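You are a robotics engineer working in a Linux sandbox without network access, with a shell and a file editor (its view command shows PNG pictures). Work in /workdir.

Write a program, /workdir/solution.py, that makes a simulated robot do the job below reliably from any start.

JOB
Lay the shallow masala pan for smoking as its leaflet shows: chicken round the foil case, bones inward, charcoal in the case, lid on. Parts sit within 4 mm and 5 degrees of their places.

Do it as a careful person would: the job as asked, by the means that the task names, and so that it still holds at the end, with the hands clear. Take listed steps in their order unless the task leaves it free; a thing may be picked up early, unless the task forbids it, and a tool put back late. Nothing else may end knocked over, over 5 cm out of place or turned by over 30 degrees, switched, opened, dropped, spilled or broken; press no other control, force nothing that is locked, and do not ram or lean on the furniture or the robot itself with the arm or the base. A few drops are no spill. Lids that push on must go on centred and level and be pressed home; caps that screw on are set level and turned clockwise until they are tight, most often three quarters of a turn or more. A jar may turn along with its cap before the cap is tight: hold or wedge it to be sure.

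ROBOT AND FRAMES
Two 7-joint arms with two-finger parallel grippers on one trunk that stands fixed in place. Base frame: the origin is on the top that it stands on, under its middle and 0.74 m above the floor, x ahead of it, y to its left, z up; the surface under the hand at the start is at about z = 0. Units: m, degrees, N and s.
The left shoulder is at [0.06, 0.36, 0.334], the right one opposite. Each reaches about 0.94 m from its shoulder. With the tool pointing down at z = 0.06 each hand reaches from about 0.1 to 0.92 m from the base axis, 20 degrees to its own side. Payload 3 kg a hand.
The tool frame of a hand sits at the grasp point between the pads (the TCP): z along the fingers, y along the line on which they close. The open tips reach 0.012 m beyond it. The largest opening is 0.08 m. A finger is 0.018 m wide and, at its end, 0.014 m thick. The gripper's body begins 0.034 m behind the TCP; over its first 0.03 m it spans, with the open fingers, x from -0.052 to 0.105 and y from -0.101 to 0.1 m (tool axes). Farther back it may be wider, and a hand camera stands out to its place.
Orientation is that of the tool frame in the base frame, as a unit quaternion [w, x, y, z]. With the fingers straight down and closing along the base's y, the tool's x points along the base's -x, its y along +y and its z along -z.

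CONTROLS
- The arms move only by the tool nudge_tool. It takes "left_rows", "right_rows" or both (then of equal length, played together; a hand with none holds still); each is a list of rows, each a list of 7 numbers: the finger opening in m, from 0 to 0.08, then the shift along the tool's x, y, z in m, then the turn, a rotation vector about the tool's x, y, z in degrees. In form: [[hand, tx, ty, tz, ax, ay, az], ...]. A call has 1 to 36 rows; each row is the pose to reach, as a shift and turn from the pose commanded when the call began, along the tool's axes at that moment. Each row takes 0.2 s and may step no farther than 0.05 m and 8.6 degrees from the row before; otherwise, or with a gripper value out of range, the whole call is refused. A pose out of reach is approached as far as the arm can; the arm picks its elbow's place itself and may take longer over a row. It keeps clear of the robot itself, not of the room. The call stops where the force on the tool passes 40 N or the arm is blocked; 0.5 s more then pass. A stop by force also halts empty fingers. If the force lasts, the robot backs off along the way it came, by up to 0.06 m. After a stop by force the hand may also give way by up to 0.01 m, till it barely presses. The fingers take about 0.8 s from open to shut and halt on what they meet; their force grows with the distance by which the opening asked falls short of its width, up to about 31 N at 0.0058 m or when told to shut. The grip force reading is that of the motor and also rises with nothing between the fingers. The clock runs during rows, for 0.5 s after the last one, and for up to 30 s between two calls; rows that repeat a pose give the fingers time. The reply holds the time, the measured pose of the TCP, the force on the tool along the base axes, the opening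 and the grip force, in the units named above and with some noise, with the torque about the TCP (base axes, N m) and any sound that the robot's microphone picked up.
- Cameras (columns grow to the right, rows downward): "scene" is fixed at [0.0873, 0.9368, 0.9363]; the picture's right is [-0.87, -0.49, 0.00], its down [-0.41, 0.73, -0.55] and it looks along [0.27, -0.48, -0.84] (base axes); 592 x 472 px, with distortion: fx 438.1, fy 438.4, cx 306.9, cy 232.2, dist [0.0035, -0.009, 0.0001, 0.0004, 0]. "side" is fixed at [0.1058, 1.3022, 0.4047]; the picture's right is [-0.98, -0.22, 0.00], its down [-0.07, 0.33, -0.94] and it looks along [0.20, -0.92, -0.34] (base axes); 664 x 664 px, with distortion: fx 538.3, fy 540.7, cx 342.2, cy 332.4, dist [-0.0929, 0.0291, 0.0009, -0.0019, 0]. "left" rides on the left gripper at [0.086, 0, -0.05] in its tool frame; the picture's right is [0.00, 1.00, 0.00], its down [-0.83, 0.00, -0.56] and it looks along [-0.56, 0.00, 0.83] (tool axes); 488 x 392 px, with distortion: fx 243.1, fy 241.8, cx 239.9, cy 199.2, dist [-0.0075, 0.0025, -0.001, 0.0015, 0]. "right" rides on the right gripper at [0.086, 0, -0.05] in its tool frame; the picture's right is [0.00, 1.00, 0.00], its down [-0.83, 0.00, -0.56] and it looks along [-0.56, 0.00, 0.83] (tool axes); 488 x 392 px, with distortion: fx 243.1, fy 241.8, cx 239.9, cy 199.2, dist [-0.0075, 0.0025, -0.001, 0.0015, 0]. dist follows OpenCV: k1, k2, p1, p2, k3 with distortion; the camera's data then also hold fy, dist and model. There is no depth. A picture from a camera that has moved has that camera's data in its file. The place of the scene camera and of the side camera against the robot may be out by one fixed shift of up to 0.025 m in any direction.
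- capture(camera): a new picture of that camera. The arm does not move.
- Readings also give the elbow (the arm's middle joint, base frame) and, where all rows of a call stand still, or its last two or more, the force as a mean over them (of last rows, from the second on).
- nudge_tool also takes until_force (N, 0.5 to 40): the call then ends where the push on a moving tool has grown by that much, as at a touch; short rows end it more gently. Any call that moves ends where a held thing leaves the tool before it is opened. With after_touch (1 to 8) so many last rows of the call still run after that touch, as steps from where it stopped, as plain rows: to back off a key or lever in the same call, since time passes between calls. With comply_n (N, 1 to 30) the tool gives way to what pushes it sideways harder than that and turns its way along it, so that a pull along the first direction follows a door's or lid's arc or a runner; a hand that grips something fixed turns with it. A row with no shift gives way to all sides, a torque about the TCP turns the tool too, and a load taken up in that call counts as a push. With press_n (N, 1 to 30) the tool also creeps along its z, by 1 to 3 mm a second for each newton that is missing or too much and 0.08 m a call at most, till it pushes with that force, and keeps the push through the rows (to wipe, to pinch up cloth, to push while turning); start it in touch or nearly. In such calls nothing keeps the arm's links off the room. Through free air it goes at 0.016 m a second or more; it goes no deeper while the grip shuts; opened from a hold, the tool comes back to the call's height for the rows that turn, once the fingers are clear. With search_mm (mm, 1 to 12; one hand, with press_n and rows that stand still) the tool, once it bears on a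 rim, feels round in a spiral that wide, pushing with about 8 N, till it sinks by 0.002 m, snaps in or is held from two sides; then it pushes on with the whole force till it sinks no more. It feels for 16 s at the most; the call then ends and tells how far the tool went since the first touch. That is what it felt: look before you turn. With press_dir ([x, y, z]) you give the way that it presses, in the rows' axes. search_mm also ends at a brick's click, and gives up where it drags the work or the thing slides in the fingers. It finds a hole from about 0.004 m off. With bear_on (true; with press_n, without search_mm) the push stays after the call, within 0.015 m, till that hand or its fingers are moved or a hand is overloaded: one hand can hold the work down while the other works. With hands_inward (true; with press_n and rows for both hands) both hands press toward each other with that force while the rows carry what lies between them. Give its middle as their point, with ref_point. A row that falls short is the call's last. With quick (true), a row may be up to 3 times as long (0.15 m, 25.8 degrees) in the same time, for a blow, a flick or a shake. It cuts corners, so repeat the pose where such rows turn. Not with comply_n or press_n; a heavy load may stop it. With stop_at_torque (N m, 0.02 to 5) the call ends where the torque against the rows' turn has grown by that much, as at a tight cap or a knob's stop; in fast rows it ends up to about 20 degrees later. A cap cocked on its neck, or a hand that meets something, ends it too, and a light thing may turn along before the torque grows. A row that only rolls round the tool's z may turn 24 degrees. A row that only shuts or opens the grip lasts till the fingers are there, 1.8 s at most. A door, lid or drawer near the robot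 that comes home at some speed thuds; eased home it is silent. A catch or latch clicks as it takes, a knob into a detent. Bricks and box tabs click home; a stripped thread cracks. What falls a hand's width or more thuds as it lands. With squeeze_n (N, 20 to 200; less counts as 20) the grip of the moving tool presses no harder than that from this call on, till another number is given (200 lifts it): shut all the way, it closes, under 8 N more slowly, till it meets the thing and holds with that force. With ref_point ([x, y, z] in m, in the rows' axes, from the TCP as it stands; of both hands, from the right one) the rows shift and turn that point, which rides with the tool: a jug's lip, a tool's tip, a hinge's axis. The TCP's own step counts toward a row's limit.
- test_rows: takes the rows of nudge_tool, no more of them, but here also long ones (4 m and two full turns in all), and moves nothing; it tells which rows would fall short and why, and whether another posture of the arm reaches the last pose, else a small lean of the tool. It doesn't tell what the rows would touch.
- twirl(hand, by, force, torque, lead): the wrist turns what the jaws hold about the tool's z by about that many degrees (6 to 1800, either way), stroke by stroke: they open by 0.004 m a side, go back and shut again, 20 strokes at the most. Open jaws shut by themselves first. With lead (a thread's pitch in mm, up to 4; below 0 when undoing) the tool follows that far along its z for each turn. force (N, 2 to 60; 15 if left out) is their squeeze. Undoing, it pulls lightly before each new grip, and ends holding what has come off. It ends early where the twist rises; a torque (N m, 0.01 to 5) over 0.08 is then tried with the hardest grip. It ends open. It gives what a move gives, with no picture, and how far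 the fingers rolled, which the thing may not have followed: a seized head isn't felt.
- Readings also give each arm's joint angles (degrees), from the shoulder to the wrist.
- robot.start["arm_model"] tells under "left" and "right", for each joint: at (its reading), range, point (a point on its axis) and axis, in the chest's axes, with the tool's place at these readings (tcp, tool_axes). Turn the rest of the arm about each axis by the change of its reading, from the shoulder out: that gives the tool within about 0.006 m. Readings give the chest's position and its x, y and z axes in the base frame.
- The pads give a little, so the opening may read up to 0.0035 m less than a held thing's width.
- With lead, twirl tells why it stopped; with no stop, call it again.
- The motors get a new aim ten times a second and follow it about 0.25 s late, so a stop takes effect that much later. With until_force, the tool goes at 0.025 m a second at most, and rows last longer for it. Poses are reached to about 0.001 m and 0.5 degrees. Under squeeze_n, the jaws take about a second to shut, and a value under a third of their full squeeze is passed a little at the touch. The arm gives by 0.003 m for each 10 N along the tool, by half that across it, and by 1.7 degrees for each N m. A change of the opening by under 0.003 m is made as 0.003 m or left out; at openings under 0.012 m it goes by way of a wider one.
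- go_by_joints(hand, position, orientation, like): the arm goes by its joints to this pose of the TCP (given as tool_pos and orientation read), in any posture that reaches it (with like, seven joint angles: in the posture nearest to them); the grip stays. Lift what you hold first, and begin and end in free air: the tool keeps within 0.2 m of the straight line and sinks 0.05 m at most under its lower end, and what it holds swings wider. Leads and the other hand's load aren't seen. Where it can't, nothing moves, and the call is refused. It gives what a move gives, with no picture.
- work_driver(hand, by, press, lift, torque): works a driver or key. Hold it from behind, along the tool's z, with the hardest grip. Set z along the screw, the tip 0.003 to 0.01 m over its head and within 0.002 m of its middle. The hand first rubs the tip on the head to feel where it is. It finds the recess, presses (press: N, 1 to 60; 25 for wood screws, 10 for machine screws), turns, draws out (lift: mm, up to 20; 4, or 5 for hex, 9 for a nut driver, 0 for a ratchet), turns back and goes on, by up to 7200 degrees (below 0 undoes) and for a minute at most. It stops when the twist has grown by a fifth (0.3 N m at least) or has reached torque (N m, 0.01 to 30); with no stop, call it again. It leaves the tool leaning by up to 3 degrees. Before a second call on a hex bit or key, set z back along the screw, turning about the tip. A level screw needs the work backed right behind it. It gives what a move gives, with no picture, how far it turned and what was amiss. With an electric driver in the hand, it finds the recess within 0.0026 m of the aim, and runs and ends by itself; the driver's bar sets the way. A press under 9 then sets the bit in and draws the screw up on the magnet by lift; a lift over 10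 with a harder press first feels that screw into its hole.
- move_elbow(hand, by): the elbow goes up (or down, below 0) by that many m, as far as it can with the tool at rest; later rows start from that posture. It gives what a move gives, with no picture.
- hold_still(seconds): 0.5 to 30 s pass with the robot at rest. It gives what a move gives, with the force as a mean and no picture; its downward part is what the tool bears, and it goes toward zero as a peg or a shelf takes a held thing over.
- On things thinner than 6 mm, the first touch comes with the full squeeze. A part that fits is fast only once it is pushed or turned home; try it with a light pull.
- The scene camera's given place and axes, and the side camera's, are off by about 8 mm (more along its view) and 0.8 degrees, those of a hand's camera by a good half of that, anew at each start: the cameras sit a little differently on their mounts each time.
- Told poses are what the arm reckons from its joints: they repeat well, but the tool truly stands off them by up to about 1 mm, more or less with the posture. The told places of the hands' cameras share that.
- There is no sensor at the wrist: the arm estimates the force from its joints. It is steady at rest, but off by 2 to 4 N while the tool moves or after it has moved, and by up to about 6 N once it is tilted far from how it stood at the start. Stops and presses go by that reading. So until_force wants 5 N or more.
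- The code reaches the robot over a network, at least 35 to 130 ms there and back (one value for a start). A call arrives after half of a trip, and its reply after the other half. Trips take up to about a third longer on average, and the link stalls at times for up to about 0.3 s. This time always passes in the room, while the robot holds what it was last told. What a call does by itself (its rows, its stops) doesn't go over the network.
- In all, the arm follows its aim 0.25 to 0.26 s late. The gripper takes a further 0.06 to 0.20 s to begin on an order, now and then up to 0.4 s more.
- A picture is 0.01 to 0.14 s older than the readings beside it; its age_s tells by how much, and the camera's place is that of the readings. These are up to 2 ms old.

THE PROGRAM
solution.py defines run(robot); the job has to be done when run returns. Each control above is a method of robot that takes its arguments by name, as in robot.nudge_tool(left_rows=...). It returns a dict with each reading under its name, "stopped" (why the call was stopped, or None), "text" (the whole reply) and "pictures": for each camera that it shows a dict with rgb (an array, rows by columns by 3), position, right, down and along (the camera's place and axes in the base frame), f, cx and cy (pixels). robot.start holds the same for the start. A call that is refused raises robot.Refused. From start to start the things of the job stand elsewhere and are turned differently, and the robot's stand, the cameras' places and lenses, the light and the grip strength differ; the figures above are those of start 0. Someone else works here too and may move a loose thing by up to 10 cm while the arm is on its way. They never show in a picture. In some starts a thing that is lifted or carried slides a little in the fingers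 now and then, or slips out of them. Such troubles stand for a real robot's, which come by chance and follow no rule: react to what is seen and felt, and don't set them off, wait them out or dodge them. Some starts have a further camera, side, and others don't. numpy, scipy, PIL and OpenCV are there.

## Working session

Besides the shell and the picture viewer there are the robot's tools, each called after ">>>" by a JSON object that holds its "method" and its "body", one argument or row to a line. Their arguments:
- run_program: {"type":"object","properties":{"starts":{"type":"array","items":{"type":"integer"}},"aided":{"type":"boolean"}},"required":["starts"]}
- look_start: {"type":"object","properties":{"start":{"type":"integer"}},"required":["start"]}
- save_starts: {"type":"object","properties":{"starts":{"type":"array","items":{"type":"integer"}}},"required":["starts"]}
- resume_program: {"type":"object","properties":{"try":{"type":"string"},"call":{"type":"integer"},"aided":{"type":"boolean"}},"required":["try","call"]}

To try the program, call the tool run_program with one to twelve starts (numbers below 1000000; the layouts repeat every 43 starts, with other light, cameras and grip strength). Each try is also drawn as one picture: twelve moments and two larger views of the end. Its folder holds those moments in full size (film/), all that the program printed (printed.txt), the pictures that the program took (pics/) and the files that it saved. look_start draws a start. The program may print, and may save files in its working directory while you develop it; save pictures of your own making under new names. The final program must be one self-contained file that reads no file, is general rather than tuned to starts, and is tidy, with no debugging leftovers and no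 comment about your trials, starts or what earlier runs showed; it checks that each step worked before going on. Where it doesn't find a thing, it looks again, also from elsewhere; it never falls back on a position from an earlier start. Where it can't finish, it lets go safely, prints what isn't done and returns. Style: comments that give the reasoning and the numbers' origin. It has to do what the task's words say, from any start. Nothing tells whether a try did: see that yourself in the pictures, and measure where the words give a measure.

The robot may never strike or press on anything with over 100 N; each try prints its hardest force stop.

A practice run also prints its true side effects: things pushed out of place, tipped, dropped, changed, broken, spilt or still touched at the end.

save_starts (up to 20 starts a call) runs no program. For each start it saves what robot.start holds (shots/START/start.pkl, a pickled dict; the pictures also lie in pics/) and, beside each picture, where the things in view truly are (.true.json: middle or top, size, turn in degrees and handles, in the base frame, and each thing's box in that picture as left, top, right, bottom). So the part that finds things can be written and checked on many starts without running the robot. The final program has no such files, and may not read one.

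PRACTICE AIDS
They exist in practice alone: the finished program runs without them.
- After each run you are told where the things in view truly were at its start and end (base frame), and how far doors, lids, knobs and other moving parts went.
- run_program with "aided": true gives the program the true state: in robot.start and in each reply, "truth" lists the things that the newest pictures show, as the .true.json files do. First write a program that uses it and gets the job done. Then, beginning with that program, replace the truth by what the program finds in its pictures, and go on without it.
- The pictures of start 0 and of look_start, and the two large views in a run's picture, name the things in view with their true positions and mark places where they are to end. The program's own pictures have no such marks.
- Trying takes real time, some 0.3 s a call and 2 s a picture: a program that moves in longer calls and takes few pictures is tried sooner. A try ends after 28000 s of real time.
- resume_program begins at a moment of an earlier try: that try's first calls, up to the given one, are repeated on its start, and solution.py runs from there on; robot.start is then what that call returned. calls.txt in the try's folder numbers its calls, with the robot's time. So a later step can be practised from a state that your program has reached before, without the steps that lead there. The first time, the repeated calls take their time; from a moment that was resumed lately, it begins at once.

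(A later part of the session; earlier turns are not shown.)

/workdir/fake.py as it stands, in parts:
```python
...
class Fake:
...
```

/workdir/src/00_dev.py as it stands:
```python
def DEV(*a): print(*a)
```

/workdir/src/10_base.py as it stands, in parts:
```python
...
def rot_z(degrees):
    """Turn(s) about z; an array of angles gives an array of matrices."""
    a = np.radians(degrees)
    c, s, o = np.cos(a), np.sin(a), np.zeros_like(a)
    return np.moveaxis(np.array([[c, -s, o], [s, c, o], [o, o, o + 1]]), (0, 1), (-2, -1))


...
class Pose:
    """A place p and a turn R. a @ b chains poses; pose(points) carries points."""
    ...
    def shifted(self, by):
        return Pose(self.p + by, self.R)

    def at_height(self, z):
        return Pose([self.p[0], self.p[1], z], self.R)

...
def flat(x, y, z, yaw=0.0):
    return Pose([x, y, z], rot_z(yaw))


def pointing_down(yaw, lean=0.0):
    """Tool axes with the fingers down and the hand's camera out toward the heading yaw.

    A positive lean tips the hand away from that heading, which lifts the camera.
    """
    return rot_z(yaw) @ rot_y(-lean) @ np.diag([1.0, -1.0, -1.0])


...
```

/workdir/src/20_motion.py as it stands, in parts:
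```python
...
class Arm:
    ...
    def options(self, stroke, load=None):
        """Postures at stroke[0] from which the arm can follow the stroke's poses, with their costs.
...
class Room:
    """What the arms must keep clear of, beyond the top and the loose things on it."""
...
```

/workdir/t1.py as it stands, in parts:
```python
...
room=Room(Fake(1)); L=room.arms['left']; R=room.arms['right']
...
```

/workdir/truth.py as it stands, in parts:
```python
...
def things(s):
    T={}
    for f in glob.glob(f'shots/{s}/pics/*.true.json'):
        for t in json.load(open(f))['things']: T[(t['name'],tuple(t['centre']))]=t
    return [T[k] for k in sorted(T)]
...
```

```bash
cd /workdir; cat src/20_motion.py; cat src/dev_help.py; cat e1.py
```

```text
# ---------------------------------------------------------------- the arms

# The chain of start["arm_model"] with all joints at zero: axes alternate between z and y.
UPPER_ARM = np.array([0.0825, 0.0, 0.316])
FOREARM = np.array([-0.0825, 0.0, 0.384])
WRIST_TO_TCP = np.array([-0.088, 0.0, 0.207])
CAMERA_AT = np.array([0.086, 0.0, -0.05])
TIP_REACH, FINGER_HALF_WIDTH, FINGER_THICKNESS = 0.012, 0.009, 0.014
TRAVEL_FLOOR = 0.080    # the pan's rim, the tallest loose thing, is 0.075 high
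TRAVEL_GAP = 0.012      # kept from everything on a way by joints
WALL_X = 0.735          # where the top meets the wall behind it


def hand_balls(opening):
    """The hand as balls (x, y, z, radius) in the tool frame, from the gripper's given spans."""
    balls = []
    for side in (-1, 1):
        y = side * (opening / 2 + FINGER_THICKNESS / 2)
        balls += [(x, y, 0.005, 0.007) for x in (-0.003, 0.003)]
        balls += [(0, y + side * 0.002, -0.008, 0.010), (0, y + side * 0.007, -0.024, 0.012)]
    for y in np.linspace(-0.084, 0.084, 9):
        balls += [(0, y, -0.054, 0.020), (-0.011, y, -0.08, 0.020), (0.011, y, -0.08, 0.020)]
    balls += [(-0.036, 0, -0.066, 0.017), (-0.036, 0, -0.09, 0.017),      # cable plug
              (0.086, 0, -0.054, 0.022), (0.055, 0, -0.075, 0.012),       # camera and its stalk
              (0, 0, -0.13, 0.046), (0, 0.065, -0.128, 0.032), (0, -0.03, -0.128, 0.03),
              (0, 0, -0.18, 0.05), (0, 0, -0.225, 0.052)]                 # flange and last joint
    return np.array(balls)


class Arm:
    """One arm: its kinematics, its ways through the room and the calls that move it."""

    def __init__(self, robot, side, room):
        self.robot, self.side, self.room = robot, side, room
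        model = robot.start["arm_model"][side]
        self.limits = np.array(model["range"], float)
        self.shoulder = np.array(robot.start["chest position"]) + model["point"][0]
        self.sense = np.sign(model["axis"][0][2])    # the left arm's z joints count backward
        self.load = np.zeros((0, 4))                 # balls round what the hand holds
        self.random = np.random.default_rng(0)
        self.reply = robot.start
        self.aim = self.pose                         # the commanded pose, from which rows count
        self.opening = self.width                    # the commanded opening

    # -- readings

    @property
    def pose(self):
        w, x, y, z = self.reply[self.side + "_orientation"]
        return Pose(self.reply[self.side + "_tool_pos"], Rotation.from_quat([x, y, z, w]).as_matrix())

    @property
    def joints(self):
        return np.array(self.reply[self.side + "_joint angles"], float)

    @property
    def width(self):
        return float(self.reply[self.side + "_grip_width"])

    # -- kinematics

    def frames(self, q):
        """TCP, tool axes, elbow and wrist for joint angles (n, 7)."""
        upper = rot_z(self.sense * q[:, 0]) @ rot_y(q[:, 1]) @ rot_z(self.sense * q[:, 2])
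        fore = upper @ rot_y(q[:, 3])
        hand = fore @ rot_z(self.sense * q[:, 4]) @ rot_y(q[:, 5])
        elbow = self.shoulder + upper @ UPPER_ARM
        wrist = elbow + fore @ FOREARM
        return wrist + hand @ WRIST_TO_TCP, hand @ rot_z(self.sense * q[:, 6]), elbow, wrist

    def postures(self, pose):
        """All postures for a pose: four for each angle of the last joint, NaN where there is none."""
        q7 = np.arange(self.limits[6, 0] + 2, self.limits[6, 1], 3.0)
        hand = pose.R @ rot_z(-self.sense * q7)
        span = pose.p - hand @ WRIST_TO_TCP - self.shoulder
        a, b = np.linalg.norm(UPPER_ARM), np.linalg.norm(FOREARM)
        found = []
        with np.errstate(invalid="ignore"):
            # The distance from shoulder to wrist fixes the elbow's bend; the same vector,
            # seen from the forearm and from the hand, then fixes the two wrist joints.
            q4 = np.degrees(np.arccos(((span ** 2).sum(1) - a * a - b * b) / (2 * a * b))
                            + np.arctan2(UPPER_ARM[0], UPPER_ARM[2]) - np.arctan2(FOREARM[0], FOREARM[2]))
            in_fore = rot_y(-q4) @ UPPER_ARM + FOREARM
            in_hand = np.einsum("nij,ni->nj", hand, span)
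            for wrist_way in (1, -1):
                q6 = np.degrees(wrist_way * np.arccos(in_fore[:, 2] / np.hypot(in_hand[:, 0], in_hand[:, 2]))
                                - np.arctan2(in_hand[:, 0], in_hand[:, 2]))
                bent = np.einsum("nij,nj->ni", rot_y(q6), in_hand)
                q5 = np.degrees(np.arctan2(0, in_fore[:, 0]) - np.arctan2(bent[:, 1], bent[:, 0]))
                upper = hand @ rot_y(-q6) @ rot_z(-q5) @ rot_y(-q4)
                for way in (1, -1):
                    q1 = np.degrees(np.arctan2(way * upper[:, 1, 2], way * upper[:, 0, 2]))
                    q2 = way * np.degrees(np.arccos(upper[:, 2, 2]))
                    q3 = np.degrees(np.arctan2(way * upper[:, 2, 1], -way * upper[:, 2, 0]))
                    found.append(np.c_[self.sense * q1, q2, self.sense * q3, q4, self.sense * q5, q6, q7])
        middle = self.limits.mean(1)
        return (np.vstack(found) - middle + 180) % 360 - 180 + middle

    def slack(self, q):
        """Degrees to the nearest joint limit."""
        return np.nan_to_num(np.minimum(q - self.limits[:, 0], self.limits[:, 1] - q).min(-1), nan=-1.0)

    # -- clearance

    def balls(self, q, load=None):
        """Centres (n, m, 3) and radii of the balls round hand, load, forearm and upper arm."""
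        tcp, axes, elbow, wrist = self.frames(q)
        hand = np.vstack([hand_balls(0.08), self.load if load is None else load])
        joint7 = tcp - axes[:, :, 2] * WRIST_TO_TCP[2]
        links = [(wrist + joint7) / 2] + [wrist + (elbow - wrist) * t for t in (0, 0.15, 0.3, 0.5, 0.75, 1)]
        links.append((elbow + self.shoulder) / 2)
        centres = np.concatenate([tcp[:, None] + np.einsum("nij,mj->nmi", axes, hand[:, :3]),
                                  np.stack(links, 1)], 1)
        # The wrist and the forearm's lower part bulge to one side, hence their larger balls.
        return centres, np.r_[hand[:, 3], 0.06, 0.085, 0.09, 0.075, 0.075, 0.08, 0.11, 0.08]

    def clearance(self, q, load=None, floor=TRAVEL_FLOOR):
        """The least gap of each posture to the room, the other arm and this arm's own column."""
        centres, radii = self.balls(q, load)
        gaps = np.minimum(self.room.distance(centres), centres[..., 2] - floor) - radii
        other = self.room.arms["right" if self.side == "left" else "left"]
        theirs, their_radii = other.balls(other.joints[None])
        big = their_radii > 0.019
        apart = np.linalg.norm(centres[:, :, None] - theirs[0, big], axis=-1) - their_radii[big]
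        gaps = np.minimum(gaps, apart.min(-1) - radii - 0.02)
        gaps = np.minimum(gaps, segment_distance(centres, other.shoulder * [1, 1, 0], other.shoulder) - 0.13 - radii)

        # Against itself only the hand and the wrist count: the joint limits part the rest.
        outer, outer_radii = centres[:, :-6], radii[:-6]
        cross = rot_z(self.sense * q[:, 0]) @ np.array([0, 0.065, 0])
        _, _, elbow, wrist = self.frames(q)
        own = np.minimum.reduce([
            segment_distance(outer, self.shoulder * [1, 1, 0], self.shoulder) - 0.075,
            segment_distance(outer, self.shoulder * [1, 1, 0.1] - [0.01, 0, 0], self.shoulder * [1, 1, 0.1] - [0.08, 0, 0]) - 0.10,
            segment_distance(outer, self.shoulder - cross, self.shoulder + cross) - 0.07,
            segment_distance(outer, np.broadcast_to(self.shoulder, elbow.shape), elbow) - 0.07]) - outer_radii
        palm = centres[:, :len(hand_balls(0.08)) - 2]
        folded = segment_distance(palm, elbow, wrist + (elbow - wrist) * 0.2) - 0.07 - radii[:palm.shape[1]]
        return np.minimum.reduce([gaps.min(1), own.min(1), folded.min(1)])

    # -- planning

    def options(self, stroke, load=None):
        """Postures at stroke[0] from which the arm can follow the stroke's poses, with their costs.

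        Near its own column the arm has little slack, and no one posture reaches all of
        the pan; so each stroke gets the posture that keeps farthest from the limits.
        """
        poses = [stroke[0]]
        for a, b in zip(stroke, stroke[1:]):
            count = int(np.ceil(a.gap(b)[0] / 0.03 + 1e-6))
            turn = Rotation.from_matrix(b.R @ a.R.T).as_rotvec()
            poses += [a.nudged(np.r_[b.p - a.p, turn] * (i + 1) / count) for i in range(count)]
        after = None
        for i, pose in reversed(list(enumerate(poses))):
            q = self.postures(pose)
            q = q[self.slack(q) > 1.5]
            if len(q) and i == 0:
                q = q[self.clearance(q, load) > TRAVEL_GAP]
            elif len(q):
                q = q[self.clearance(q, np.zeros((0, 4)), floor=-1.0) > 0.002]
            # Slack beyond 15 degrees gains nothing; an elbow swung far to the side is awkward.
            cost = 12 * np.maximum(0, 15 - self.slack(q)) + 2 * np.maximum(0, np.abs(q[:, 1]) - 55)
            if after is not None:
                swing = np.abs(q[:, None] - after[0]).max(-1)
                onward = np.maximum(after[1], cost[:, None]) + np.where(swing < 22, swing ** 2 / 10, np.inf)
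                cost = onward.min(1, initial=np.inf)
            after = q[np.isfinite(cost)], cost[np.isfinite(cost)]
        return after

    def way_is_free(self, a, b, gap):
        q = np.linspace(a, b, int(np.abs(b - a).max() / 2.5) + 2)
        if self.clearance(q[::4]).min() < gap or self.clearance(q).min() < gap:
            return False
        # What is carried stays within 55 degrees of hanging straight down.
        return not len(self.load) or self.frames(q)[1][:, 2, 2].max() < -np.cos(np.radians(55))

    def plan(self, goal):
        """A free way in joint space: two random trees grown toward each other, then shortened."""
        start = self.joints
        gap = min(TRAVEL_GAP, self.clearance(np.array([start, goal])).min() - 0.002)
        way = [start, goal] if self.way_is_free(start, goal, gap) else None
        trees = [[[start]], [[goal]]]
        for turn in range(0 if way else 600):
            sample = start + (goal - start) * self.random.random() + self.random.normal(0, 12 + turn / 8, 7)
            sample = np.clip(sample, self.limits[:, 0] + 4, self.limits[:, 1] - 4)
            if self.clearance(sample[None])[0] < TRAVEL_GAP:
                continue
            joined = []
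            for tree in trees:
                branch = min(tree, key=lambda b: np.abs(b[-1] - sample).sum())
                if self.way_is_free(branch[-1], sample, gap):
                    tree.append(branch + [sample])
                    joined.append(branch)
            if len(joined) == 2:
                way = joined[0] + [sample] + joined[1][::-1]
                break
        i = 0
        while way and i + 2 < len(way):
            if self.way_is_free(way[i], way[i + 2], gap):
                del way[i + 1]
            else:
                i += 1
        return way

    # -- moving

    def travel(self, stroke, then=None):
        """Go by joints to stroke[0], in a posture fit for the stroke (and near to those in then)."""
        postures, cost = self.options(stroke)
        cost = cost + 0.35 * np.abs(postures - self.joints).sum(1)
        if then is not None and len(postures):
            cost += (0.7 * np.abs(postures[:, None] - then[0]).sum(-1) + then[1]).min(1)
        tried = []
        for goal in postures[np.argsort(cost)]:
            if len(tried) == 4:
                break
            if any(np.abs(goal - other).max() < 40 for other in tried):
                continue
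            tried.append(goal)
            way = self.plan(goal)
            if way and self.follow(way):
                self.move(stroke[0])
                if len(stroke) == 1 or self.can_follow(stroke[1:]):
                    return
        raise Failed("the %s arm finds no way to %s" % (self.side, stroke[-1].p.round(3)))

    def follow(self, way):
        """go_by_joints picks its own way on a long move, so it is led in short legs."""
        for a, b in zip(way, way[1:]):
            for q in np.linspace(a, b, int(np.ceil(np.abs(b - a).max() / 35 + 1e-6)) + 1)[1:]:
                tcp, axes, _, _ = self.frames(q[None])
                x, y, z, w = Rotation.from_matrix(axes[0]).as_quat().tolist()
                try:
                    self.reply = self.robot.go_by_joints(hand=self.side, position=tcp[0].tolist(),
                                                         orientation=[w, x, y, z], like=q.tolist())
                except self.robot.Refused as refusal:
                    print("joint move refused:", refusal)
                    return False
                DEV("leg", q.round(), (self.joints - q).round(), self.reply["stopped"], self.reply["clock"])
                self.aim = self.pose
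                if self.reply["stopped"]:
                    raise Failed("the %s arm met something: %s" % (self.side, self.reply["stopped"]))
        return True

    def rows(self, poses, step):
        """Rows along straight lines through the poses, counted from the commanded pose."""
        rows, last = [], self.aim
        for pose in poses:
            distance, angle = last.gap(pose)
            count = int(max(1, np.ceil(distance / step), np.ceil(angle / 7)))
            change = np.r_[pose.p - last.p, Rotation.from_matrix(pose.R @ last.R.T).as_rotvec()]
            for i in range(count):
                row = self.aim.inv() @ last.nudged(change * (i + 1) / count)
                rows.append([self.opening, *row.p.tolist(),
                             *Rotation.from_matrix(row.R).as_rotvec(degrees=True).tolist()])
            last = pose
        return rows

    def can_follow(self, poses):
        reply = self.robot.test_rows(**{self.side + "_rows": self.rows(poses, 0.03)})
        DEV("test", {k: v for k, v in reply.items() if k != "pictures"})
        return True

    def move(self, *poses, step=0.03, **limits):
        """Move in straight lines; False if the tool was stopped or fell short."""
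        self.reply = self.robot.nudge_tool(**{self.side + "_rows": self.rows(poses, step)}, **limits)
        distance, angle = self.pose.gap(poses[-1])
        arrived = not self.reply["stopped"] and distance < 0.003 and angle < 2
        DEV("move", poses[-1].p.round(4), ((self.pose.p - poses[-1].p) * 1000).round(1), round(angle, 1), self.joints.round(), self.reply[self.side + "_ft_force"], self.width, self.reply["stopped"])
        self.aim = poses[-1] if arrived else self.pose
        return arrived

    def set_grip(self, opening, **limits):
        self.opening = float(np.clip(opening, 0.0, 0.08))
        self.reply = self.robot.nudge_tool(**{self.side + "_rows": [[self.opening] + [0.0] * 6] * 2}, **limits)
        DEV("grip", opening, self.width, self.reply[self.side + "_grasp_force"], self.reply["stopped"])


class Room:
    """What the arms must keep clear of, beyond the top and the loose things on it."""

    def __init__(self, robot):
        self.arms = {side: Arm(robot, side, self) for side in ("left", "right")}
        self.leaflet = None

    def distance(self, points):
        x, z = points[..., 0], points[..., 2]
        # The switch stands 0.015 out of the wall, from 0.38 up.
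        gaps = WALL_X - x - 0.015 * (z > 0.33)
        # The mast rises from a clamp between the arms and leans back.
        gaps = np.minimum(gaps, segment_distance(points, [0, 0, 0], [-0.15, 0, 1.0]) - 0.09)
        # A leaflet is a wedge: 0.42 wide, 0.265 high, its face leaning back by 30 degrees.
        # Until it has been seen, it may stand anywhere along the wall.
        if self.leaflet is None:
            depth, aside = x - 0.51, np.zeros_like(x)
        else:
            local = self.leaflet.inv()(points)
            depth, aside = local[..., 0], np.abs(local[..., 1]) - 0.21
        outside = np.stack([0.5 * z - 0.866 * depth, aside, z - 0.265])
        wedge = np.linalg.norm(np.maximum(outside, 0), axis=0) + np.minimum(outside.max(0), 0)
        return np.minimum(gaps, wedge)

np.set_printoptions(suppress=True,linewidth=220)
def tr(rep,name,near=None):
    T=[t for t in rep['truth'] if name in t['name']]
    if near is not None: T.sort(key=lambda t:np.linalg.norm(np.array(t['centre'][:2])-near[:2]))
    return T[0] if T else None
def tpose(t): return flat(*t['centre'],t['yaw'])
def park(room):
    R=room.arms['right']; R.travel([Pose([0.40,-0.42,0.36],pointing_down(180))])
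def run(robot):
    room=Room(robot); L=room.arms['left']; S=robot.start
    park(room)
    pan=flat(*tr(S,'pan')['centre'][:2],0)
    L.set_grip(0.04)
    for a,lean,r in ((10,30,0.080),(10,30,0.085),(10,30,0.090),(10,25,0.075),(10,25,0.080),(10,35,0.085),(10,35,0.090),(10,35,0.095),(10,20,0.075)):
        g=pan@Pose(rot_z(a)@[r,0,0.019],pointing_down(a,lean))
        inn=g.shifted(-rot_z(a)@[0.0,0,0])
        L.travel([g.at_height(0.135),g]); L.move(g.at_height(0.048)); 
        L.move(g,step=0.001,until_force=6); print('CONTACT',a,lean,r,L.pose.p.round(4),L.reply['left_torque'],(L.reply['stopped'] or '')[:80])
        L.move(g.at_height(0.135))
```

>>> {"method": "run_program", "body": {
  "starts": [1],
  "aided": true
}}

```text
start 1: the program ran to its end; ended at 92 s after 69 calls; force stops 0; side effects: none; picture: runs/008_start1/film.png
truly, at the start (base frame, m): shallow masala pan middle [0.303, 0.458, 0.038], turned -1.0 degrees; marinated drumstick middle [0.227, 0.814, 0.019], turned -2.0 degrees; marinated drumstick middle [0.229, 0.746, 0.019], turned -2.0 degrees; marinated thigh chunk middle [0.23, 0.678, 0.02], turned -2.0 degrees; marinated drumstick middle [0.325, 0.817, 0.019], turned 2.0 degrees; marinated drumstick middle [0.327, 0.749, 0.019], turned 2.0 degrees; marinated thigh chunk middle [0.328, 0.681, 0.02], turned 2.0 degrees; marinated drumstick middle [0.423, 0.82, 0.019], turned 6.0 degrees; marinated drumstick middle [0.425, 0.752, 0.019], turned 6.0 degrees; marinated thigh chunk middle [0.426, 0.684, 0.02], turned 6.0 degrees; pleated foil case middle [0.49, 0.121, 0.015], turned -113.0 degrees; charcoal chunk middle [0.509, 0.343, 0.012], turned 102.0 degrees; domed pan lid middle [0.304, 0.179, 0.029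], turned -88.0 degrees; green tikka cube middle [0.446, -0.055, 0.026], turned -83.0 degrees; smoking leaflet middle [0.627, 0.653, 0.133], turned -89.0 degrees; green tikka cube middle [0.446, -0.125, 0.026], turned -97.0 degrees
truly, at the end (base frame, m): shallow masala pan middle [0.304, 0.458, 0.038], turned -2.0 degrees; marinated drumstick middle [0.227, 0.814, 0.019], turned -2.0 degrees; marinated drumstick middle [0.229, 0.746, 0.019], turned -2.0 degrees; marinated thigh chunk middle [0.23, 0.678, 0.02], turned -2.0 degrees; marinated drumstick middle [0.325, 0.817, 0.019], turned 2.0 degrees; marinated drumstick middle [0.327, 0.749, 0.019], turned 2.0 degrees; marinated thigh chunk middle [0.328, 0.681, 0.02], turned 2.0 degrees; marinated drumstick middle [0.423, 0.82, 0.019], turned 6.0 degrees; marinated drumstick middle [0.425, 0.752, 0.019], turned 6.0 degrees; marinated thigh chunk middle [0.426, 0.684, 0.02], turned 6.0 degrees; pleated foil case middle [0.49, 0.121, 0.015], turned -113.0 degrees; charcoal chunk middle [0.509, 0.343, 0.012], turned 102.0 degrees; domed pan lid middle [0.304, 0.179, 0.029], turned -88.0 degrees; smoking leaflet middle [0.627, 0.653, 0.133], turned -89.0 degrees; steel chicken tray middle [0.326, 0.747, 0.006], turned -88.0 degrees; kebab stand leaflet middle [0.634, -0.38, 0.133], turned -90.0 degrees
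[0.049, 0.04, 0.032], 'yaw': -2.0, 'tilt': 0, 'foot_top_z': [0.004, 0.036]}, {'name': 'marinated drumstick', 'centre': [0.325, 0.817, 0.019], 'size': [0.078, 0.035, 0.03], 'yaw': 2.0, 'tilt': 0, 'foot_top_z': [0.004, 0.035]}, {'name': 'marinated drumstick', 'centre': [0.327, 0.749, 0.019], 'size': [0.078, 0.035, 0.03], 'yaw': 2.0, 'tilt': 0, 'foot_top_z': [0.004, 0.035]}, {'name': 'marinated thigh chunk', 'centre': [0.328, 0.681, 0.02], 'size': [0.049, 0.04, 0.032], 'yaw': 2.0, 'tilt': 0, 'foot_top_z': [0.004, 0.036]}, {'name': 'marinated drumstick', 'centre': [0.423, 0.82, 0.019], 'size': [0.078, 0.035, 0.03], 'yaw': 6.0, 'tilt': 0, 'foot_top_z': [0.004, 0.035]}, {'name': 'marinated drumstick', 'centre': [0.425, 0.752, 0.019], 'size': [0.078, 0.035, 0.03], 'yaw': 6.0, 'tilt': 0, 'foot_top_z': [0.004, 0.035]}, {'name': 'marinated thigh chunk', 'centre': [0.426, 0.684, 0.02], 'size': [0.049, 0.04, 0.032], 'yaw': 6.0, 'tilt': 0, 'foot_top_z': [0.004, 0.036]}, {'name': 'pleated foil case', 'centre': [0.49, 0.121, 0.015], 'size': [0.064, 0.064, 0.029], 'yaw': -113.0, 'tilt': 0, 'foot_top_z': [0.0, 0.029]}, {'name': 'charcoal chunk', 'centre': [0.509, 0.343, 0.012], 'size': [0.027, 0.024, 0.034], 'yaw': 102.0, 'tilt': 92, 'foot_top_z': [-0.001, 0.025]}, {'name': 'domed pan lid', 'centre': [0.304, 0.179, 0.029], 'size': [0.249, 0.249, 0.058], 'yaw': -88.0, 'tilt': 0, 'foot_top_z': [0.0, 0.058]}, {'name': 'smoking leaflet', 'centre': [0.627, 0.653, 0.133], 'size': [0.42, 0.193, 0.265], 'yaw': -89.0, 'tilt': 0, 'foot_top_z': [0.0, 0.265]}, {'name': 'steel chicken tray', 'centre': [0.326, 0.747, 0.006], 'size': [0.225, 0.31, 0.012], 'yaw': -88.0, 'tilt': 0, 'foot_top_z': [0.0, 0.012]}, {'name': 'kebab stand leaflet', 'centre': [0.634, -0.38, 0.133], 'size': [0.42, 0.193, 0.265],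 'yaw': -90.0, 'tilt': 0, 'foot_top_z': [0.0, 0.265]}]}
move [0.3769 0.471  0.048 ] [-0.6 -0.6  0. ] 0.1 [ 47.  22. -50. 157. 131.  17.  62.] [0.8, -0.7, -1.4] 0.04 None
move [0.3769 0.471  0.019 ] [-0.6 -0.5 18.4] 0.1 [ 46.  25. -49. 156. 133.  19.  61.] [-0.2, -0.1, -1.7] 0.04 stopped in row 13 (left hand): the force on the tool changed by as much as was asked; the commanded pose now lies on the row's line, as far along as the tool got
CONTACT 10 20 0.075 [0.3763 0.4705 0.0374] [-0.03, -0.2, -0.13] stopped in row 13 (left hand): the force on the tool changed by as much as was a
move [0.3769 0.471  0.135 ] [-0.5  0.3 -0.2] 0.1 [ 58. -11. -62. 161. 108. -11.  74.] [1.0, 0.0, -3.1] 0.04 None
```

```bash
cd /workdir; grep -E "^(CONTACT|leg|joint)" runs/008_start1/printed.txt | cut -c1-200; grep "^test" runs/008_start1/printed.txt | head -2 | cut -c1-900
```

```text
leg [ 13.  -7.  -1. 119.  -3.  68.  14.] [ 2. -0. -2.  0.  0. -0. -0.] None 1.9
leg [ -2. -38.  -7. 150.  -4.  68.  -6.] [-0.  0.  0. -0.  0.  0.  0.] None 4.3
leg [ -6. -29. -22. 156. -34.  46. -38.] [ 0. -0. -0.  0. -0. -0.  0.] None 8.3
leg [ 11. -27. -43. 158. -67.  33. -53.] [ 1. -1. -1. -0. -1.  1.  1.] None 10.0
leg [  28.  -26.  -65.  160. -101.   21.  -69.] [-2.  2.  2. -0.  0. -2.  1.] None 11.6
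leg [  44.  -24.  -86.  162. -134.    8.  -84.] [-0.  0.  0. -0. -2. -0.  2.] None 13.2
CONTACT 10 30 0.08 [0.3813 0.4714 0.0357] [-0.11, -0.12, -0.1] stopped in row 15 (left hand): the force on the tool changed by as much as was a
leg [  46.  -22.  -87.  161. -136.    7.  -81.] [-0.  0.  1.  0.  1. -0. -0.] None 21.5
CONTACT 10 30 0.085 [0.3873 0.4723 0.0413] [-0.01, -0.09, 0.13] stopped in row 8 (left hand): the force on the tool changed by as much as was as
leg [  48.  -22.  -89.  160. -135.    7.  -81.] [ 0.  0. -0. -0. -1. -0.  1.] None 28.4
CONTACT 10 30 0.09 [0.3911 0.4735 0.0433] [0.01, -0.14, -0.03] stopped in row 8 (left hand): the force on the tool changed by as much as was as
leg [  41.  -12.  -81.  160. -130.   -1.  -81.] [-1.  0.  1. -0. -1. -0.  1.] None 35.4
CONTACT 10 25 0.075 [0.376  0.4703 0.0325] [-0.07, -0.08, 0.05] stopped in row 18 (left hand): the force on the tool changed by as much as was a
leg [  44.  -12.  -83.  159. -130.   -1.  -81.] [ 1.  1. -0. -0. -1. -1.  2.] None 44.5
CONTACT 10 25 0.08 [0.3817 0.4713 0.0387] [-0.07, -0.09, 0.17] stopped in row 13 (left hand): the force on the tool changed by as much as was a
leg [  45.  -35.  -91.  164. -139.   17.  -87.] [ 0.  1.  1. -0. -1. -1.  2.] None 53.0
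CONTACT 10 35 0.085 [0.3866 0.4726 0.0391] [-0.08, -0.19, -0.32] stopped in row 10 (left hand): the force on the tool changed by as much as was a
leg [  46.  -33.  -91.  163. -140.   16.  -84.] [ 0.  0.  0. -0. -1. -0.  1.] None 60.4
CONTACT 10 35 0.09 [0.3919 0.473  0.0429] [0.24, -0.23, -0.04] stopped in row 8 (left hand): the force on the tool changed by as much as was as
leg [  48.  -31.  -91.  162. -141.   15.  -81.] [ 0. -0. -0. -0. -0.  0.  0.] None 67.3
CONTACT 10 35 0.095 [0.3953 0.4743 0.0454] [0.08, -0.1, 0.1] stopped in row 5 (left hand): the force on the tool changed by as much as was as
joint move refused: it found no way there; nothing moved
leg [  50.  -27.  -87.  161. -110.   10.  -60.] [ 0.  1.  0. -0. -0. -1.  1.] None 74.2
leg [ 51. -25. -84. 161. -79.   7. -42.] [ 0. -1. -0. -0. -0.  1. -0.] None 75.8
leg [ 52. -22. -80. 161. -47.   4. -23.] [-0.  0.  1.  0.  2.  0. -2.] None 77.4
leg [ 53. -20. -77. 160. -15.   1.  -5.] [ 1. -0. -1. -0. -2. -0.  1.] None 79.0
leg [ 54. -17. -73. 160.  17.  -2.  14.] [-0. -0.  0. -0.  1.  0. -1.] None 80.5
leg [ 55. -15. -69. 160.  49.  -5.  32.] [-0.  0.  0. -0.  0.  0.  1.] None 82.1
leg [ 57. -12. -66. 160.  81.  -8.  51.] [-0. -0.  0.  0. -0. -0.  0.] None 83.7
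leg [ 58. -10. -62. 160. 113. -11.  69.] [-0.  0.  0.  0. -1.  0.  1.] None 85.2
CONTACT 10 20 0.075 [0.3763 0.4705 0.0374] [-0.03, -0.2, -0.13] stopped in row 13 (left hand): the force on the tool changed by as much as was a
test {'stopped': None, 'text': 'every row is in reach', 'every row is in reach': '', 'truth': [{'name': 'shallow masala pan', 'centre': [0.303, 0.458, 0.038], 'size': [0.334, 0.246, 0.075], 'yaw': -1.0, 'tilt': 0, 'foot_top_z': [0.0, 0.075]}, {'name': 'marinated drumstick', 'centre': [0.227, 0.814, 0.019], 'size': [0.078, 0.035, 0.03], 'yaw': -2.0, 'tilt': 0, 'foot_top_z': [0.004, 0.035]}, {'name': 'marinated drumstick', 'centre': [0.229, 0.746, 0.019], 'size': [0.078, 0.035, 0.03], 'yaw': -2.0, 'tilt': 0, 'foot_top_z': [0.004, 0.035]}, {'name': 'marinated thigh chunk', 'centre': [0.23, 0.678, 0.02], 'size': [0.049, 0.04, 0.032], 'yaw': -2.0, 'tilt': 0, 'foot_top_z': [0.004, 0.036]}, {'name': 'marinated drumstick', 'centre': [0.325, 0.817, 0.019], 'size': [0.078, 0.035, 0.03], 'yaw': 2.0, 'tilt': 0, 'foot_top_z': [0.004, 0.035]}, {'name': 'marinated drumstick', 'centre': [0.327, 0.749, 0
test {'stopped': None, 'text': 'every row is in reach', 'every row is in reach': '', 'truth': [{'name': 'shallow masala pan', 'centre': [0.304, 0.458, 0.038], 'size': [0.334, 0.246, 0.075], 'yaw': -1.0, 'tilt': 0, 'foot_top_z': [0.0, 0.075]}, {'name': 'marinated drumstick', 'centre': [0.227, 0.814, 0.019], 'size': [0.078, 0.035, 0.03], 'yaw': -2.0, 'tilt': 0, 'foot_top_z': [0.004, 0.035]}, {'name': 'marinated drumstick', 'centre': [0.229, 0.746, 0.019], 'size': [0.078, 0.035, 0.03], 'yaw': -2.0, 'tilt': 0, 'foot_top_z': [0.004, 0.035]}, {'name': 'marinated thigh chunk', 'centre': [0.23, 0.678, 0.02], 'size': [0.049, 0.04, 0.032], 'yaw': -2.0, 'tilt': 0, 'foot_top_z':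 [0.004, 0.036]}, {'name': 'marinated drumstick', 'centre': [0.325, 0.817, 0.019], 'size': [0.078, 0.035, 0.03], 'yaw': 2.0, 'tilt': 0, 'foot_top_z': [0.004, 0.035]}, {'name': 'marinated drumstick', 'centre': [0.327, 0.749, 0
```

View /workdir/runs/008_start1/film.png

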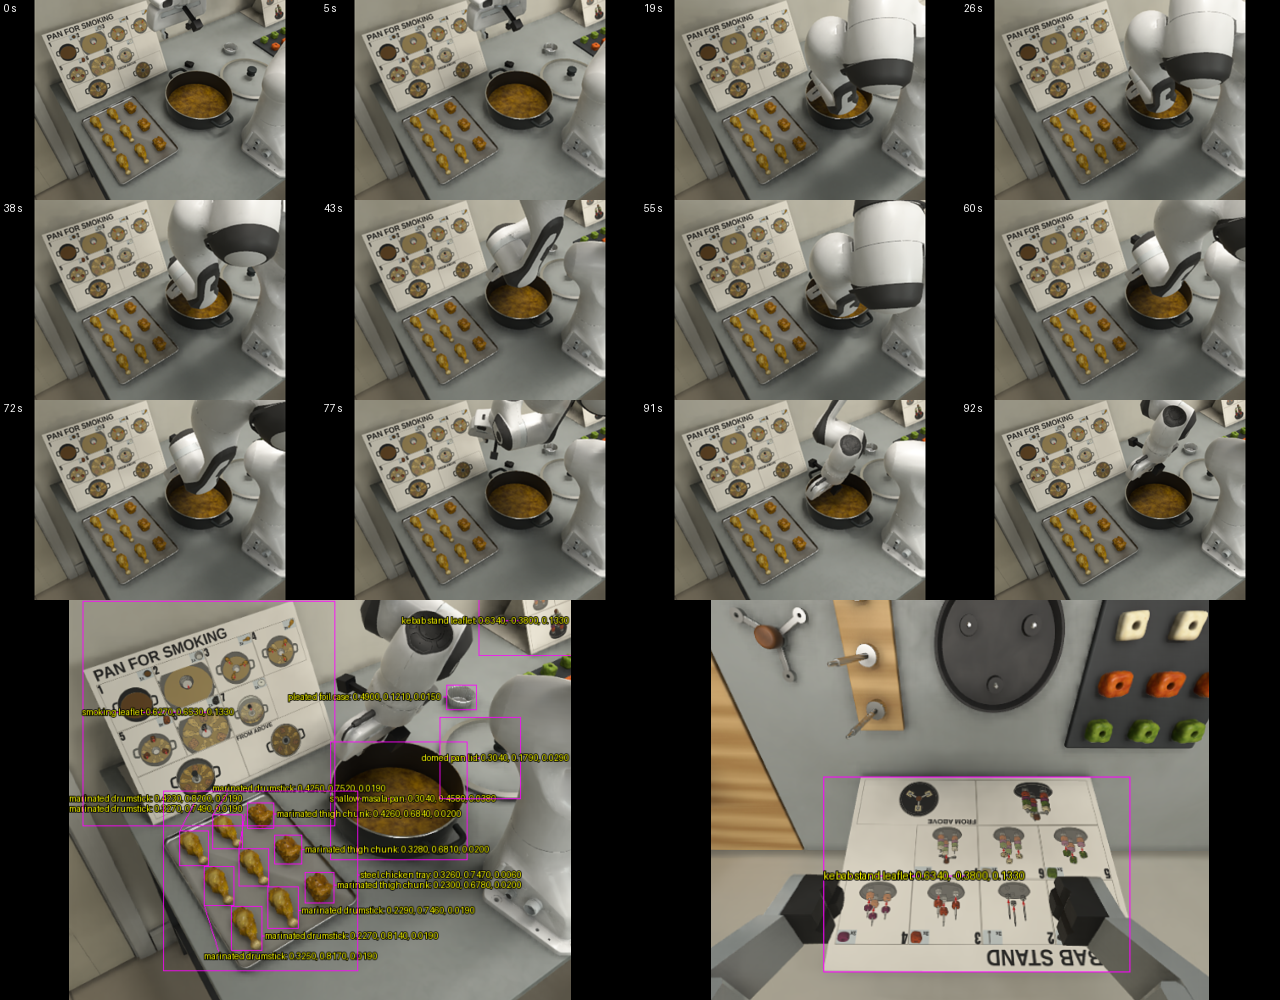

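```bash
cd /workdir; cat mont.py; ls runs/006_start1/pics | grep png | tr '\n' ' '; python3 mont.py v/a.png 4 488 $(for i in 026 028 030 032 034 036 038 040 042 044 045 046; do ls runs/006_start1/pics/${i}_left.png; done)
```

```text
import sys,cv2,numpy as np
def mont(files,out,cols=3,w=592,labels=None):
    ims=[]
    for i,f in enumerate(files):
        im=cv2.imread(f) if isinstance(f,str) else f
        if im is None: im=np.zeros((100,100,3),np.uint8)
        im=cv2.resize(im,(w,int(im.shape[0]*w/im.shape[1])),interpolation=cv2.INTER_AREA if w<im.shape[1] else cv2.INTER_CUBIC)
        lab=labels[i] if labels else (f if isinstance(f,str) else '')
        cv2.putText(im,str(lab)[-38:],(3,14),0,0.45,(0,255,0),1)
        ims.append(im)
    h=max(i.shape[0] for i in ims)
    ims=[np.pad(i,((0,h-i.shape[0]),(0,0),(0,0))) for i in ims]
    while len(ims)%cols: ims.append(np.zeros_like(ims[0]))
    cv2.imwrite(out,np.vstack([np.hstack(ims[i:i+cols]) for i in range(0,len(ims),cols)]))
if __name__=='__main__':
    mont(sys.argv[4:],sys.argv[1],int(sys.argv[2]),int(sys.argv[3]))
000_left.png 000_right.png 000_scene.png 000_side.png 003_left.png 006_left.png 008_left.png 010_left.png 013_left.png 015_left.png 017_left.png 020_left.png 022_left.png 026_left.png 028_left.png 030_left.png 033_left.png 036_left.png 039_left.png 041_left.png 044_left.png 046_left.png ls: cannot access 'runs/006_start1/pics/032_left.png': No such file or directory
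ls: cannot access 'runs/006_start1/pics/034_left.png': No such file or directory
ls: cannot access 'runs/006_start1/pics/038_left.png': No such file or directory
ls: cannot access 'runs/006_start1/pics/040_left.png': No such file or directory
ls: cannot access 'runs/006_start1/pics/042_left.png': No such file or directory
ls: cannot access 'runs/006_start1/pics/045_left.png': No such file or directory
```

View /workdir/v/a.png

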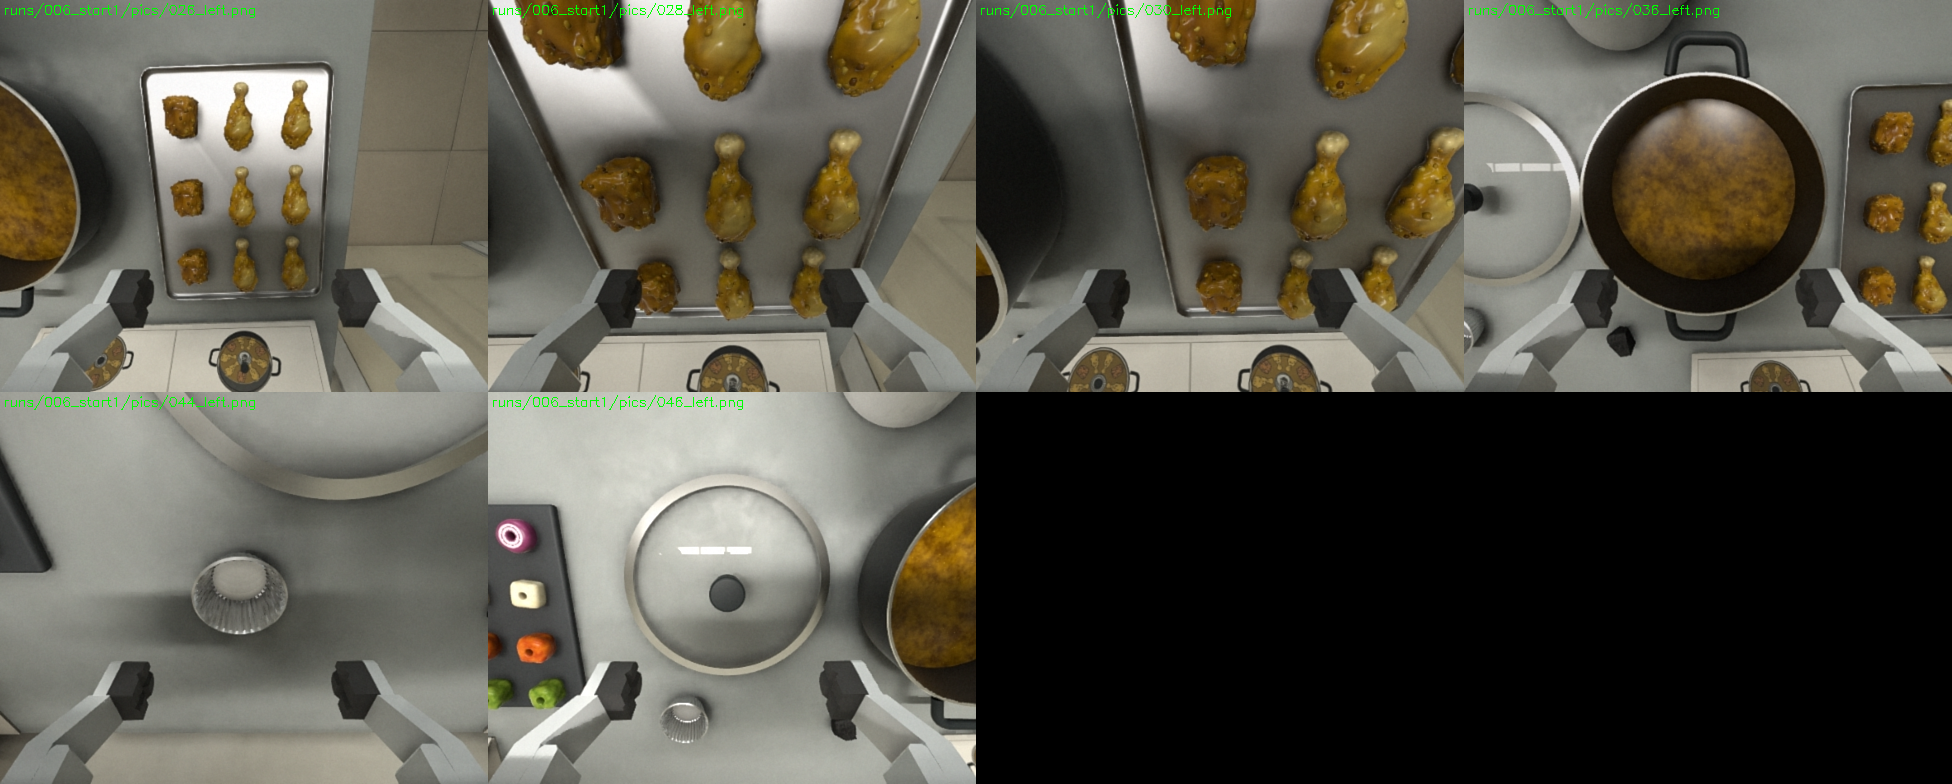

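```bash
cd /workdir; cat truth.py fake.py; cat t1.py | head -40
cat > t2.py <<'E'
import sys
exec(open('src/00_dev.py').read()+open('src/10_base.py').read()+open('src/20_motion.py').read())
from fake import Fake
from truth import things
np.set_printoptions(suppress=True,linewidth=220)
res={}
for s in (0,1,2,3,5,7,9,12,15,18,21,24,27,29,32,35,38,41):
    rb=Fake(s); room=Room(rb); L=room.arms['left']; R=room.arms['right']
    R.reply=dict(R.reply); R.reply['right_joint angles']=[-2,-38,-7,150,-4,68,-6]
    T=things(s); T=T if isinstance(T,list) else list(T.values())
    p=[t for t in T if 'masala' in t['name']][0]; lf=[t for t in T if 'smoking' in t['name']]
    if lf: room.leaflet=flat(*lf[0]['centre'][:2],0,lf[0]['yaw']+90)@flat(-0.0965,0,0)
    pan=flat(*p['centre'][:2],0,(p['yaw']+90)%180-90)
    for lean in (35,40,45):
        row=[]
        for a in range(10,360,40):
            g=pan@Pose(rot_z(a)@[0.075,0,0.03],pointing_down(a,lean))
            away=(g.p-L.shoulder)*[1,1,0]; away/=np.linalg.norm(away)
            best=np.inf
            for st in ([g.at_height(0.115).shifted(0.05*away),g.at_height(0.07),g],[g.at_height(0.115),g]):
                q,c=L.options(st)
                best=min(best,c.min(initial=np.inf))
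            row.append(best)
        print(s,pan.p[:2].round(3),lean,np.round(row))
E
time python3 t2.py
```

```text
import pickle,json,glob,sys
import numpy as np
def things(s):
    T={}
    for f in glob.glob(f'shots/{s}/pics/*.true.json'):
        for t in json.load(open(f))['things']: T[(t['name'],tuple(t['centre']))]=t
    return [T[k] for k in sorted(T)]
if __name__=='__main__':
  for s in list(range(46))+[86,87]:
    T=things(s); d=pickle.load(open(f'shots/{s}/start.pkl','rb'))
    o=f'{s:2d} '
    for n in ['pan','lid','case','charcoal','leaflet']:
        t=[t for t in T if (t['name'].endswith(n) or t['name'].startswith(n))]
        o+=f' {n}:'+(f"{t[0]['centre'][0]:.3f},{t[0]['centre'][1]:.3f},{t[0]['yaw']:4.0f}" if t else '------')
    c=[t for t in T if 'marin' in t['name']]
    m=np.mean([t['centre'] for t in c],0)
    o+=f" tray {m[0]:.3f},{m[1]:.3f},{np.mean([t['yaw'] for t in c]):3.0f} n{len(c)} R{d['right_tool_pos'][:2]} {len(d['pictures'])}"
    print(o)
  print({(t['name'],tuple(t['size'])) for s in range(43) for t in things(s)})
import pickle,json,glob,numpy as np
class Fake:
    class Refused(Exception): pass
    def __init__(s,n): s.start=pickle.load(open(f'shots/{n}/start.pkl','rb'))
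import time
from solution import *
from fake import Fake
room=Room(Fake(1)); L=room.arms['left']; R=room.arms['right']
R.reply=dict(R.reply); R.reply['right_joint angles']=[-2,-38,-6,150,-4,68,-6]
for pan in ((0.296,0.446),(0.319,0.419)):
  for a in (130,170,210,250,290):
   for lean in (25,30,35):
    g=flat(*pan,0)@Pose(rot_z(a)@[0.082,0,0.026],pointing_down(a,lean)); o=f'{pan} {a} {lean}: '
    away=np.r_[np.array(pan)-[0.06,0.36],0]; away/=np.linalg.norm(away)
    q=L.postures(g); o+=f'at place slack {L.slack(q).max():.0f} | '
    for st in ([g.at_height(0.115),g],[g.at_height(0.115).shifted(away*0.05),g.at_height(0.07),g]):
        q,c=L.options(st)
        o+=f'{len(q)} '+(f'{q[c.argmin()].round().astype(int).tolist()} c{c.min():.0f} s{L.slack(q[c.argmin()]):.0f} {L.clearance(q[c.argmin()][None])[0]:.3f}' if len(q) else '')+' | '
    print(o)
0 [0.336 0.457] 35 [35. 14. 12. 73. 13. 12. 30. 78.  8.]
0 [0.336 0.457] 40 [128.  26.   9.  41.   8.   8.  11.  70.  10.]
0 [0.336 0.457] 45 [inf 32. 20. 15.  8.  7.  9. 61.  8.]
1 [0.303 0.458] 35 [ 75.  65.   8. 148.  74.  70.  90. 111.   9.]
1 [0.303 0.458] 40 [151.  97.   7. 118.  35.  30.  54. 127.  12.]
1 [0.303 0.458] 45 [ inf 106.   6.  82.  10.   8.  19. 127.   9.]
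2 [0.318 0.457] 35 [64. 32. 13. 94. 45. 39. 65. 91. 12.]
2 [0.318 0.457] 40 [162.  50.  10.  65.  11.  11.  34.  99.  12.]
2 [0.318 0.457] 45 [inf 42. 20. 51.  9.  7. 14. 90. 10.]
3 [0.337 0.447] 35 [35. 15. 12. 74. 15. 14. 34. 94.  7.]
3 [0.337 0.447] 40 [126.  31.   6.  44.  10.   8.  11.  86.  10.]
3 [0.337 0.447] 45 [inf 40. 15. 26.  8.  7.  9. 75.  8.]
5 [0.324 0.451] 35 [63. 34. 12. 91. 35. 34. 66. 84. 14.]
5 [0.324 0.451] 40 [164.  35.  14.  59.  11.  10.  30.  92.  13.]
5 [0.324 0.451] 45 [inf 29. 26. 27.  8.  7. 11. 83. 10.]
7 [0.327 0.454] 35 [54. 24. 12. 76. 31. 25. 50. 94. 10.]
7 [0.327 0.454] 40 [152.  32.   9.  47.  10.   8.  20.  84.  12.]
7 [0.327 0.454] 45 [inf 33. 21. 35.  8.  7. 10. 73.  9.]
9 [0.339 0.457] 35 [29. 13. 12. 61. 12. 10. 23. 80.  7.]
9 [0.339 0.457] 40 [120.  24.   9.  32.   8.   7.  10.  71.  10.]
9 [0.339 0.457] 45 [inf 33. 16. 21.  8.  7.  9. 60.  8.]
12 [0.335 0.444] 35 [47. 19. 12. 66. 21. 17. 45. 84. 10.]
12 [0.335 0.444] 40 [147.  22.  11.  37.  10.   8.  14.  75.  12.]
12 [0.335 0.444] 45 [inf 25. 22. 23.  8.  7. 10. 64.  9.]
15 [0.296 0.446] 35 [ 92.  76.   9. 167.  97.  92. 115. 103.   9.]
15 [0.296 0.446] 40 [168. 112.   7. 157.  57.  53.  74. 121.  13.]
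15 [0.296 0.446] 45 [ inf 114.   6. 115.  23.  14.  41. 141.  10.]
18 [0.346 0.453] 35 [25. 13. 12. 55. 11.  8. 17. 61.  7.]
18 [0.346 0.453] 40 [123.  18.  11.  22.   8.   8.  10.  49.  10.]
18 [0.346 0.453] 45 [inf 19. 23. 13.  7.  7.  7. 37.  8.]
21 [0.334 0.453] 35 [ 36.  15.   8.  76.  19.  16.  36. 100.   8.]
21 [0.334 0.453] 40 [126.  33.   6.  46.  10.   8.  13.  91.  10.]
21 [0.334 0.453] 45 [inf 43. 14. 39.  8.  7.  9. 80.  8.]
24 [0.317 0.457] 35 [ 61.  40.   7. 123.  46.  44.  69. 101.   9.]
24 [0.317 0.457] 40 [153.  49.   6.  90.  12.  11.  32. 115.  12.]
24 [0.317 0.457] 45 [ inf  62.  13.  54.   9.   8.  11. 107.   9.]
27 [0.314 0.45 ] 35 [ 79.  47.  13. 129.  55.  54.  87.  74.  14.]
27 [0.314 0.45 ] 40 [inf 49. 12. 85. 19. 16. 52. 86. 15.]
27 [0.314 0.45 ] 45 [ inf  38.  25.  51.   9.   8.  19. 103.  11.]
29 [0.333 0.059] 35 [9. 6. 7. 5. 5. 5. 5. 8. 7.]
29 [0.333 0.059] 40 [8. 5. 6. 5. 5. 5. 5. 7. 7.]
29 [0.333 0.059] 45 [ 8.  6.  5.  5.  5.  5. 11.  6. 40.]
32 [0.338 0.062] 35 [9. 6. 7. 5. 5. 5. 5. 8. 7.]
32 [0.338 0.062] 40 [8. 5. 6. 5. 5. 5. 5. 7. 6.]
32 [0.338 0.062] 45 [ 8.  6.  5.  5.  5.  5. 11.  6. 37.]
35 [0.327 0.452] 35 [ 33.  16.   8. 112.  35.  28.  42. 117.   8.]
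35 [0.327 0.452] 40 [107.  41.   6.  91.  11.   8.  12. 100.   9.]
35 [0.327 0.452] 45 [170.  60.   6.  51.   9.   7.   9.  95.   7.]
38 [0.321 0.504] 35 [ 9. 11.  9. 86. 13.  9. 12. 85.  6.]
38 [0.321 0.504] 40 [32. 63.  7. 51.  9.  8.  9. 78.  6.]
38 [0.321 0.504] 45 [ 80. 122.   6.  58.   8.   7.   8.  34.   5.]
41 [0.327 0.442] 35 [62. 34. 12. 91. 35. 34. 66. 84. 13.]
41 [0.327 0.442] 40 [164.  34.  13.  59.  11.  10.  30.  92.  13.]
41 [0.327 0.442] 45 [inf 29. 26. 27.  8.  7. 11. 82. 10.]
real	1m23.464s
user	1m19.600s
sys	0m1.510s
```

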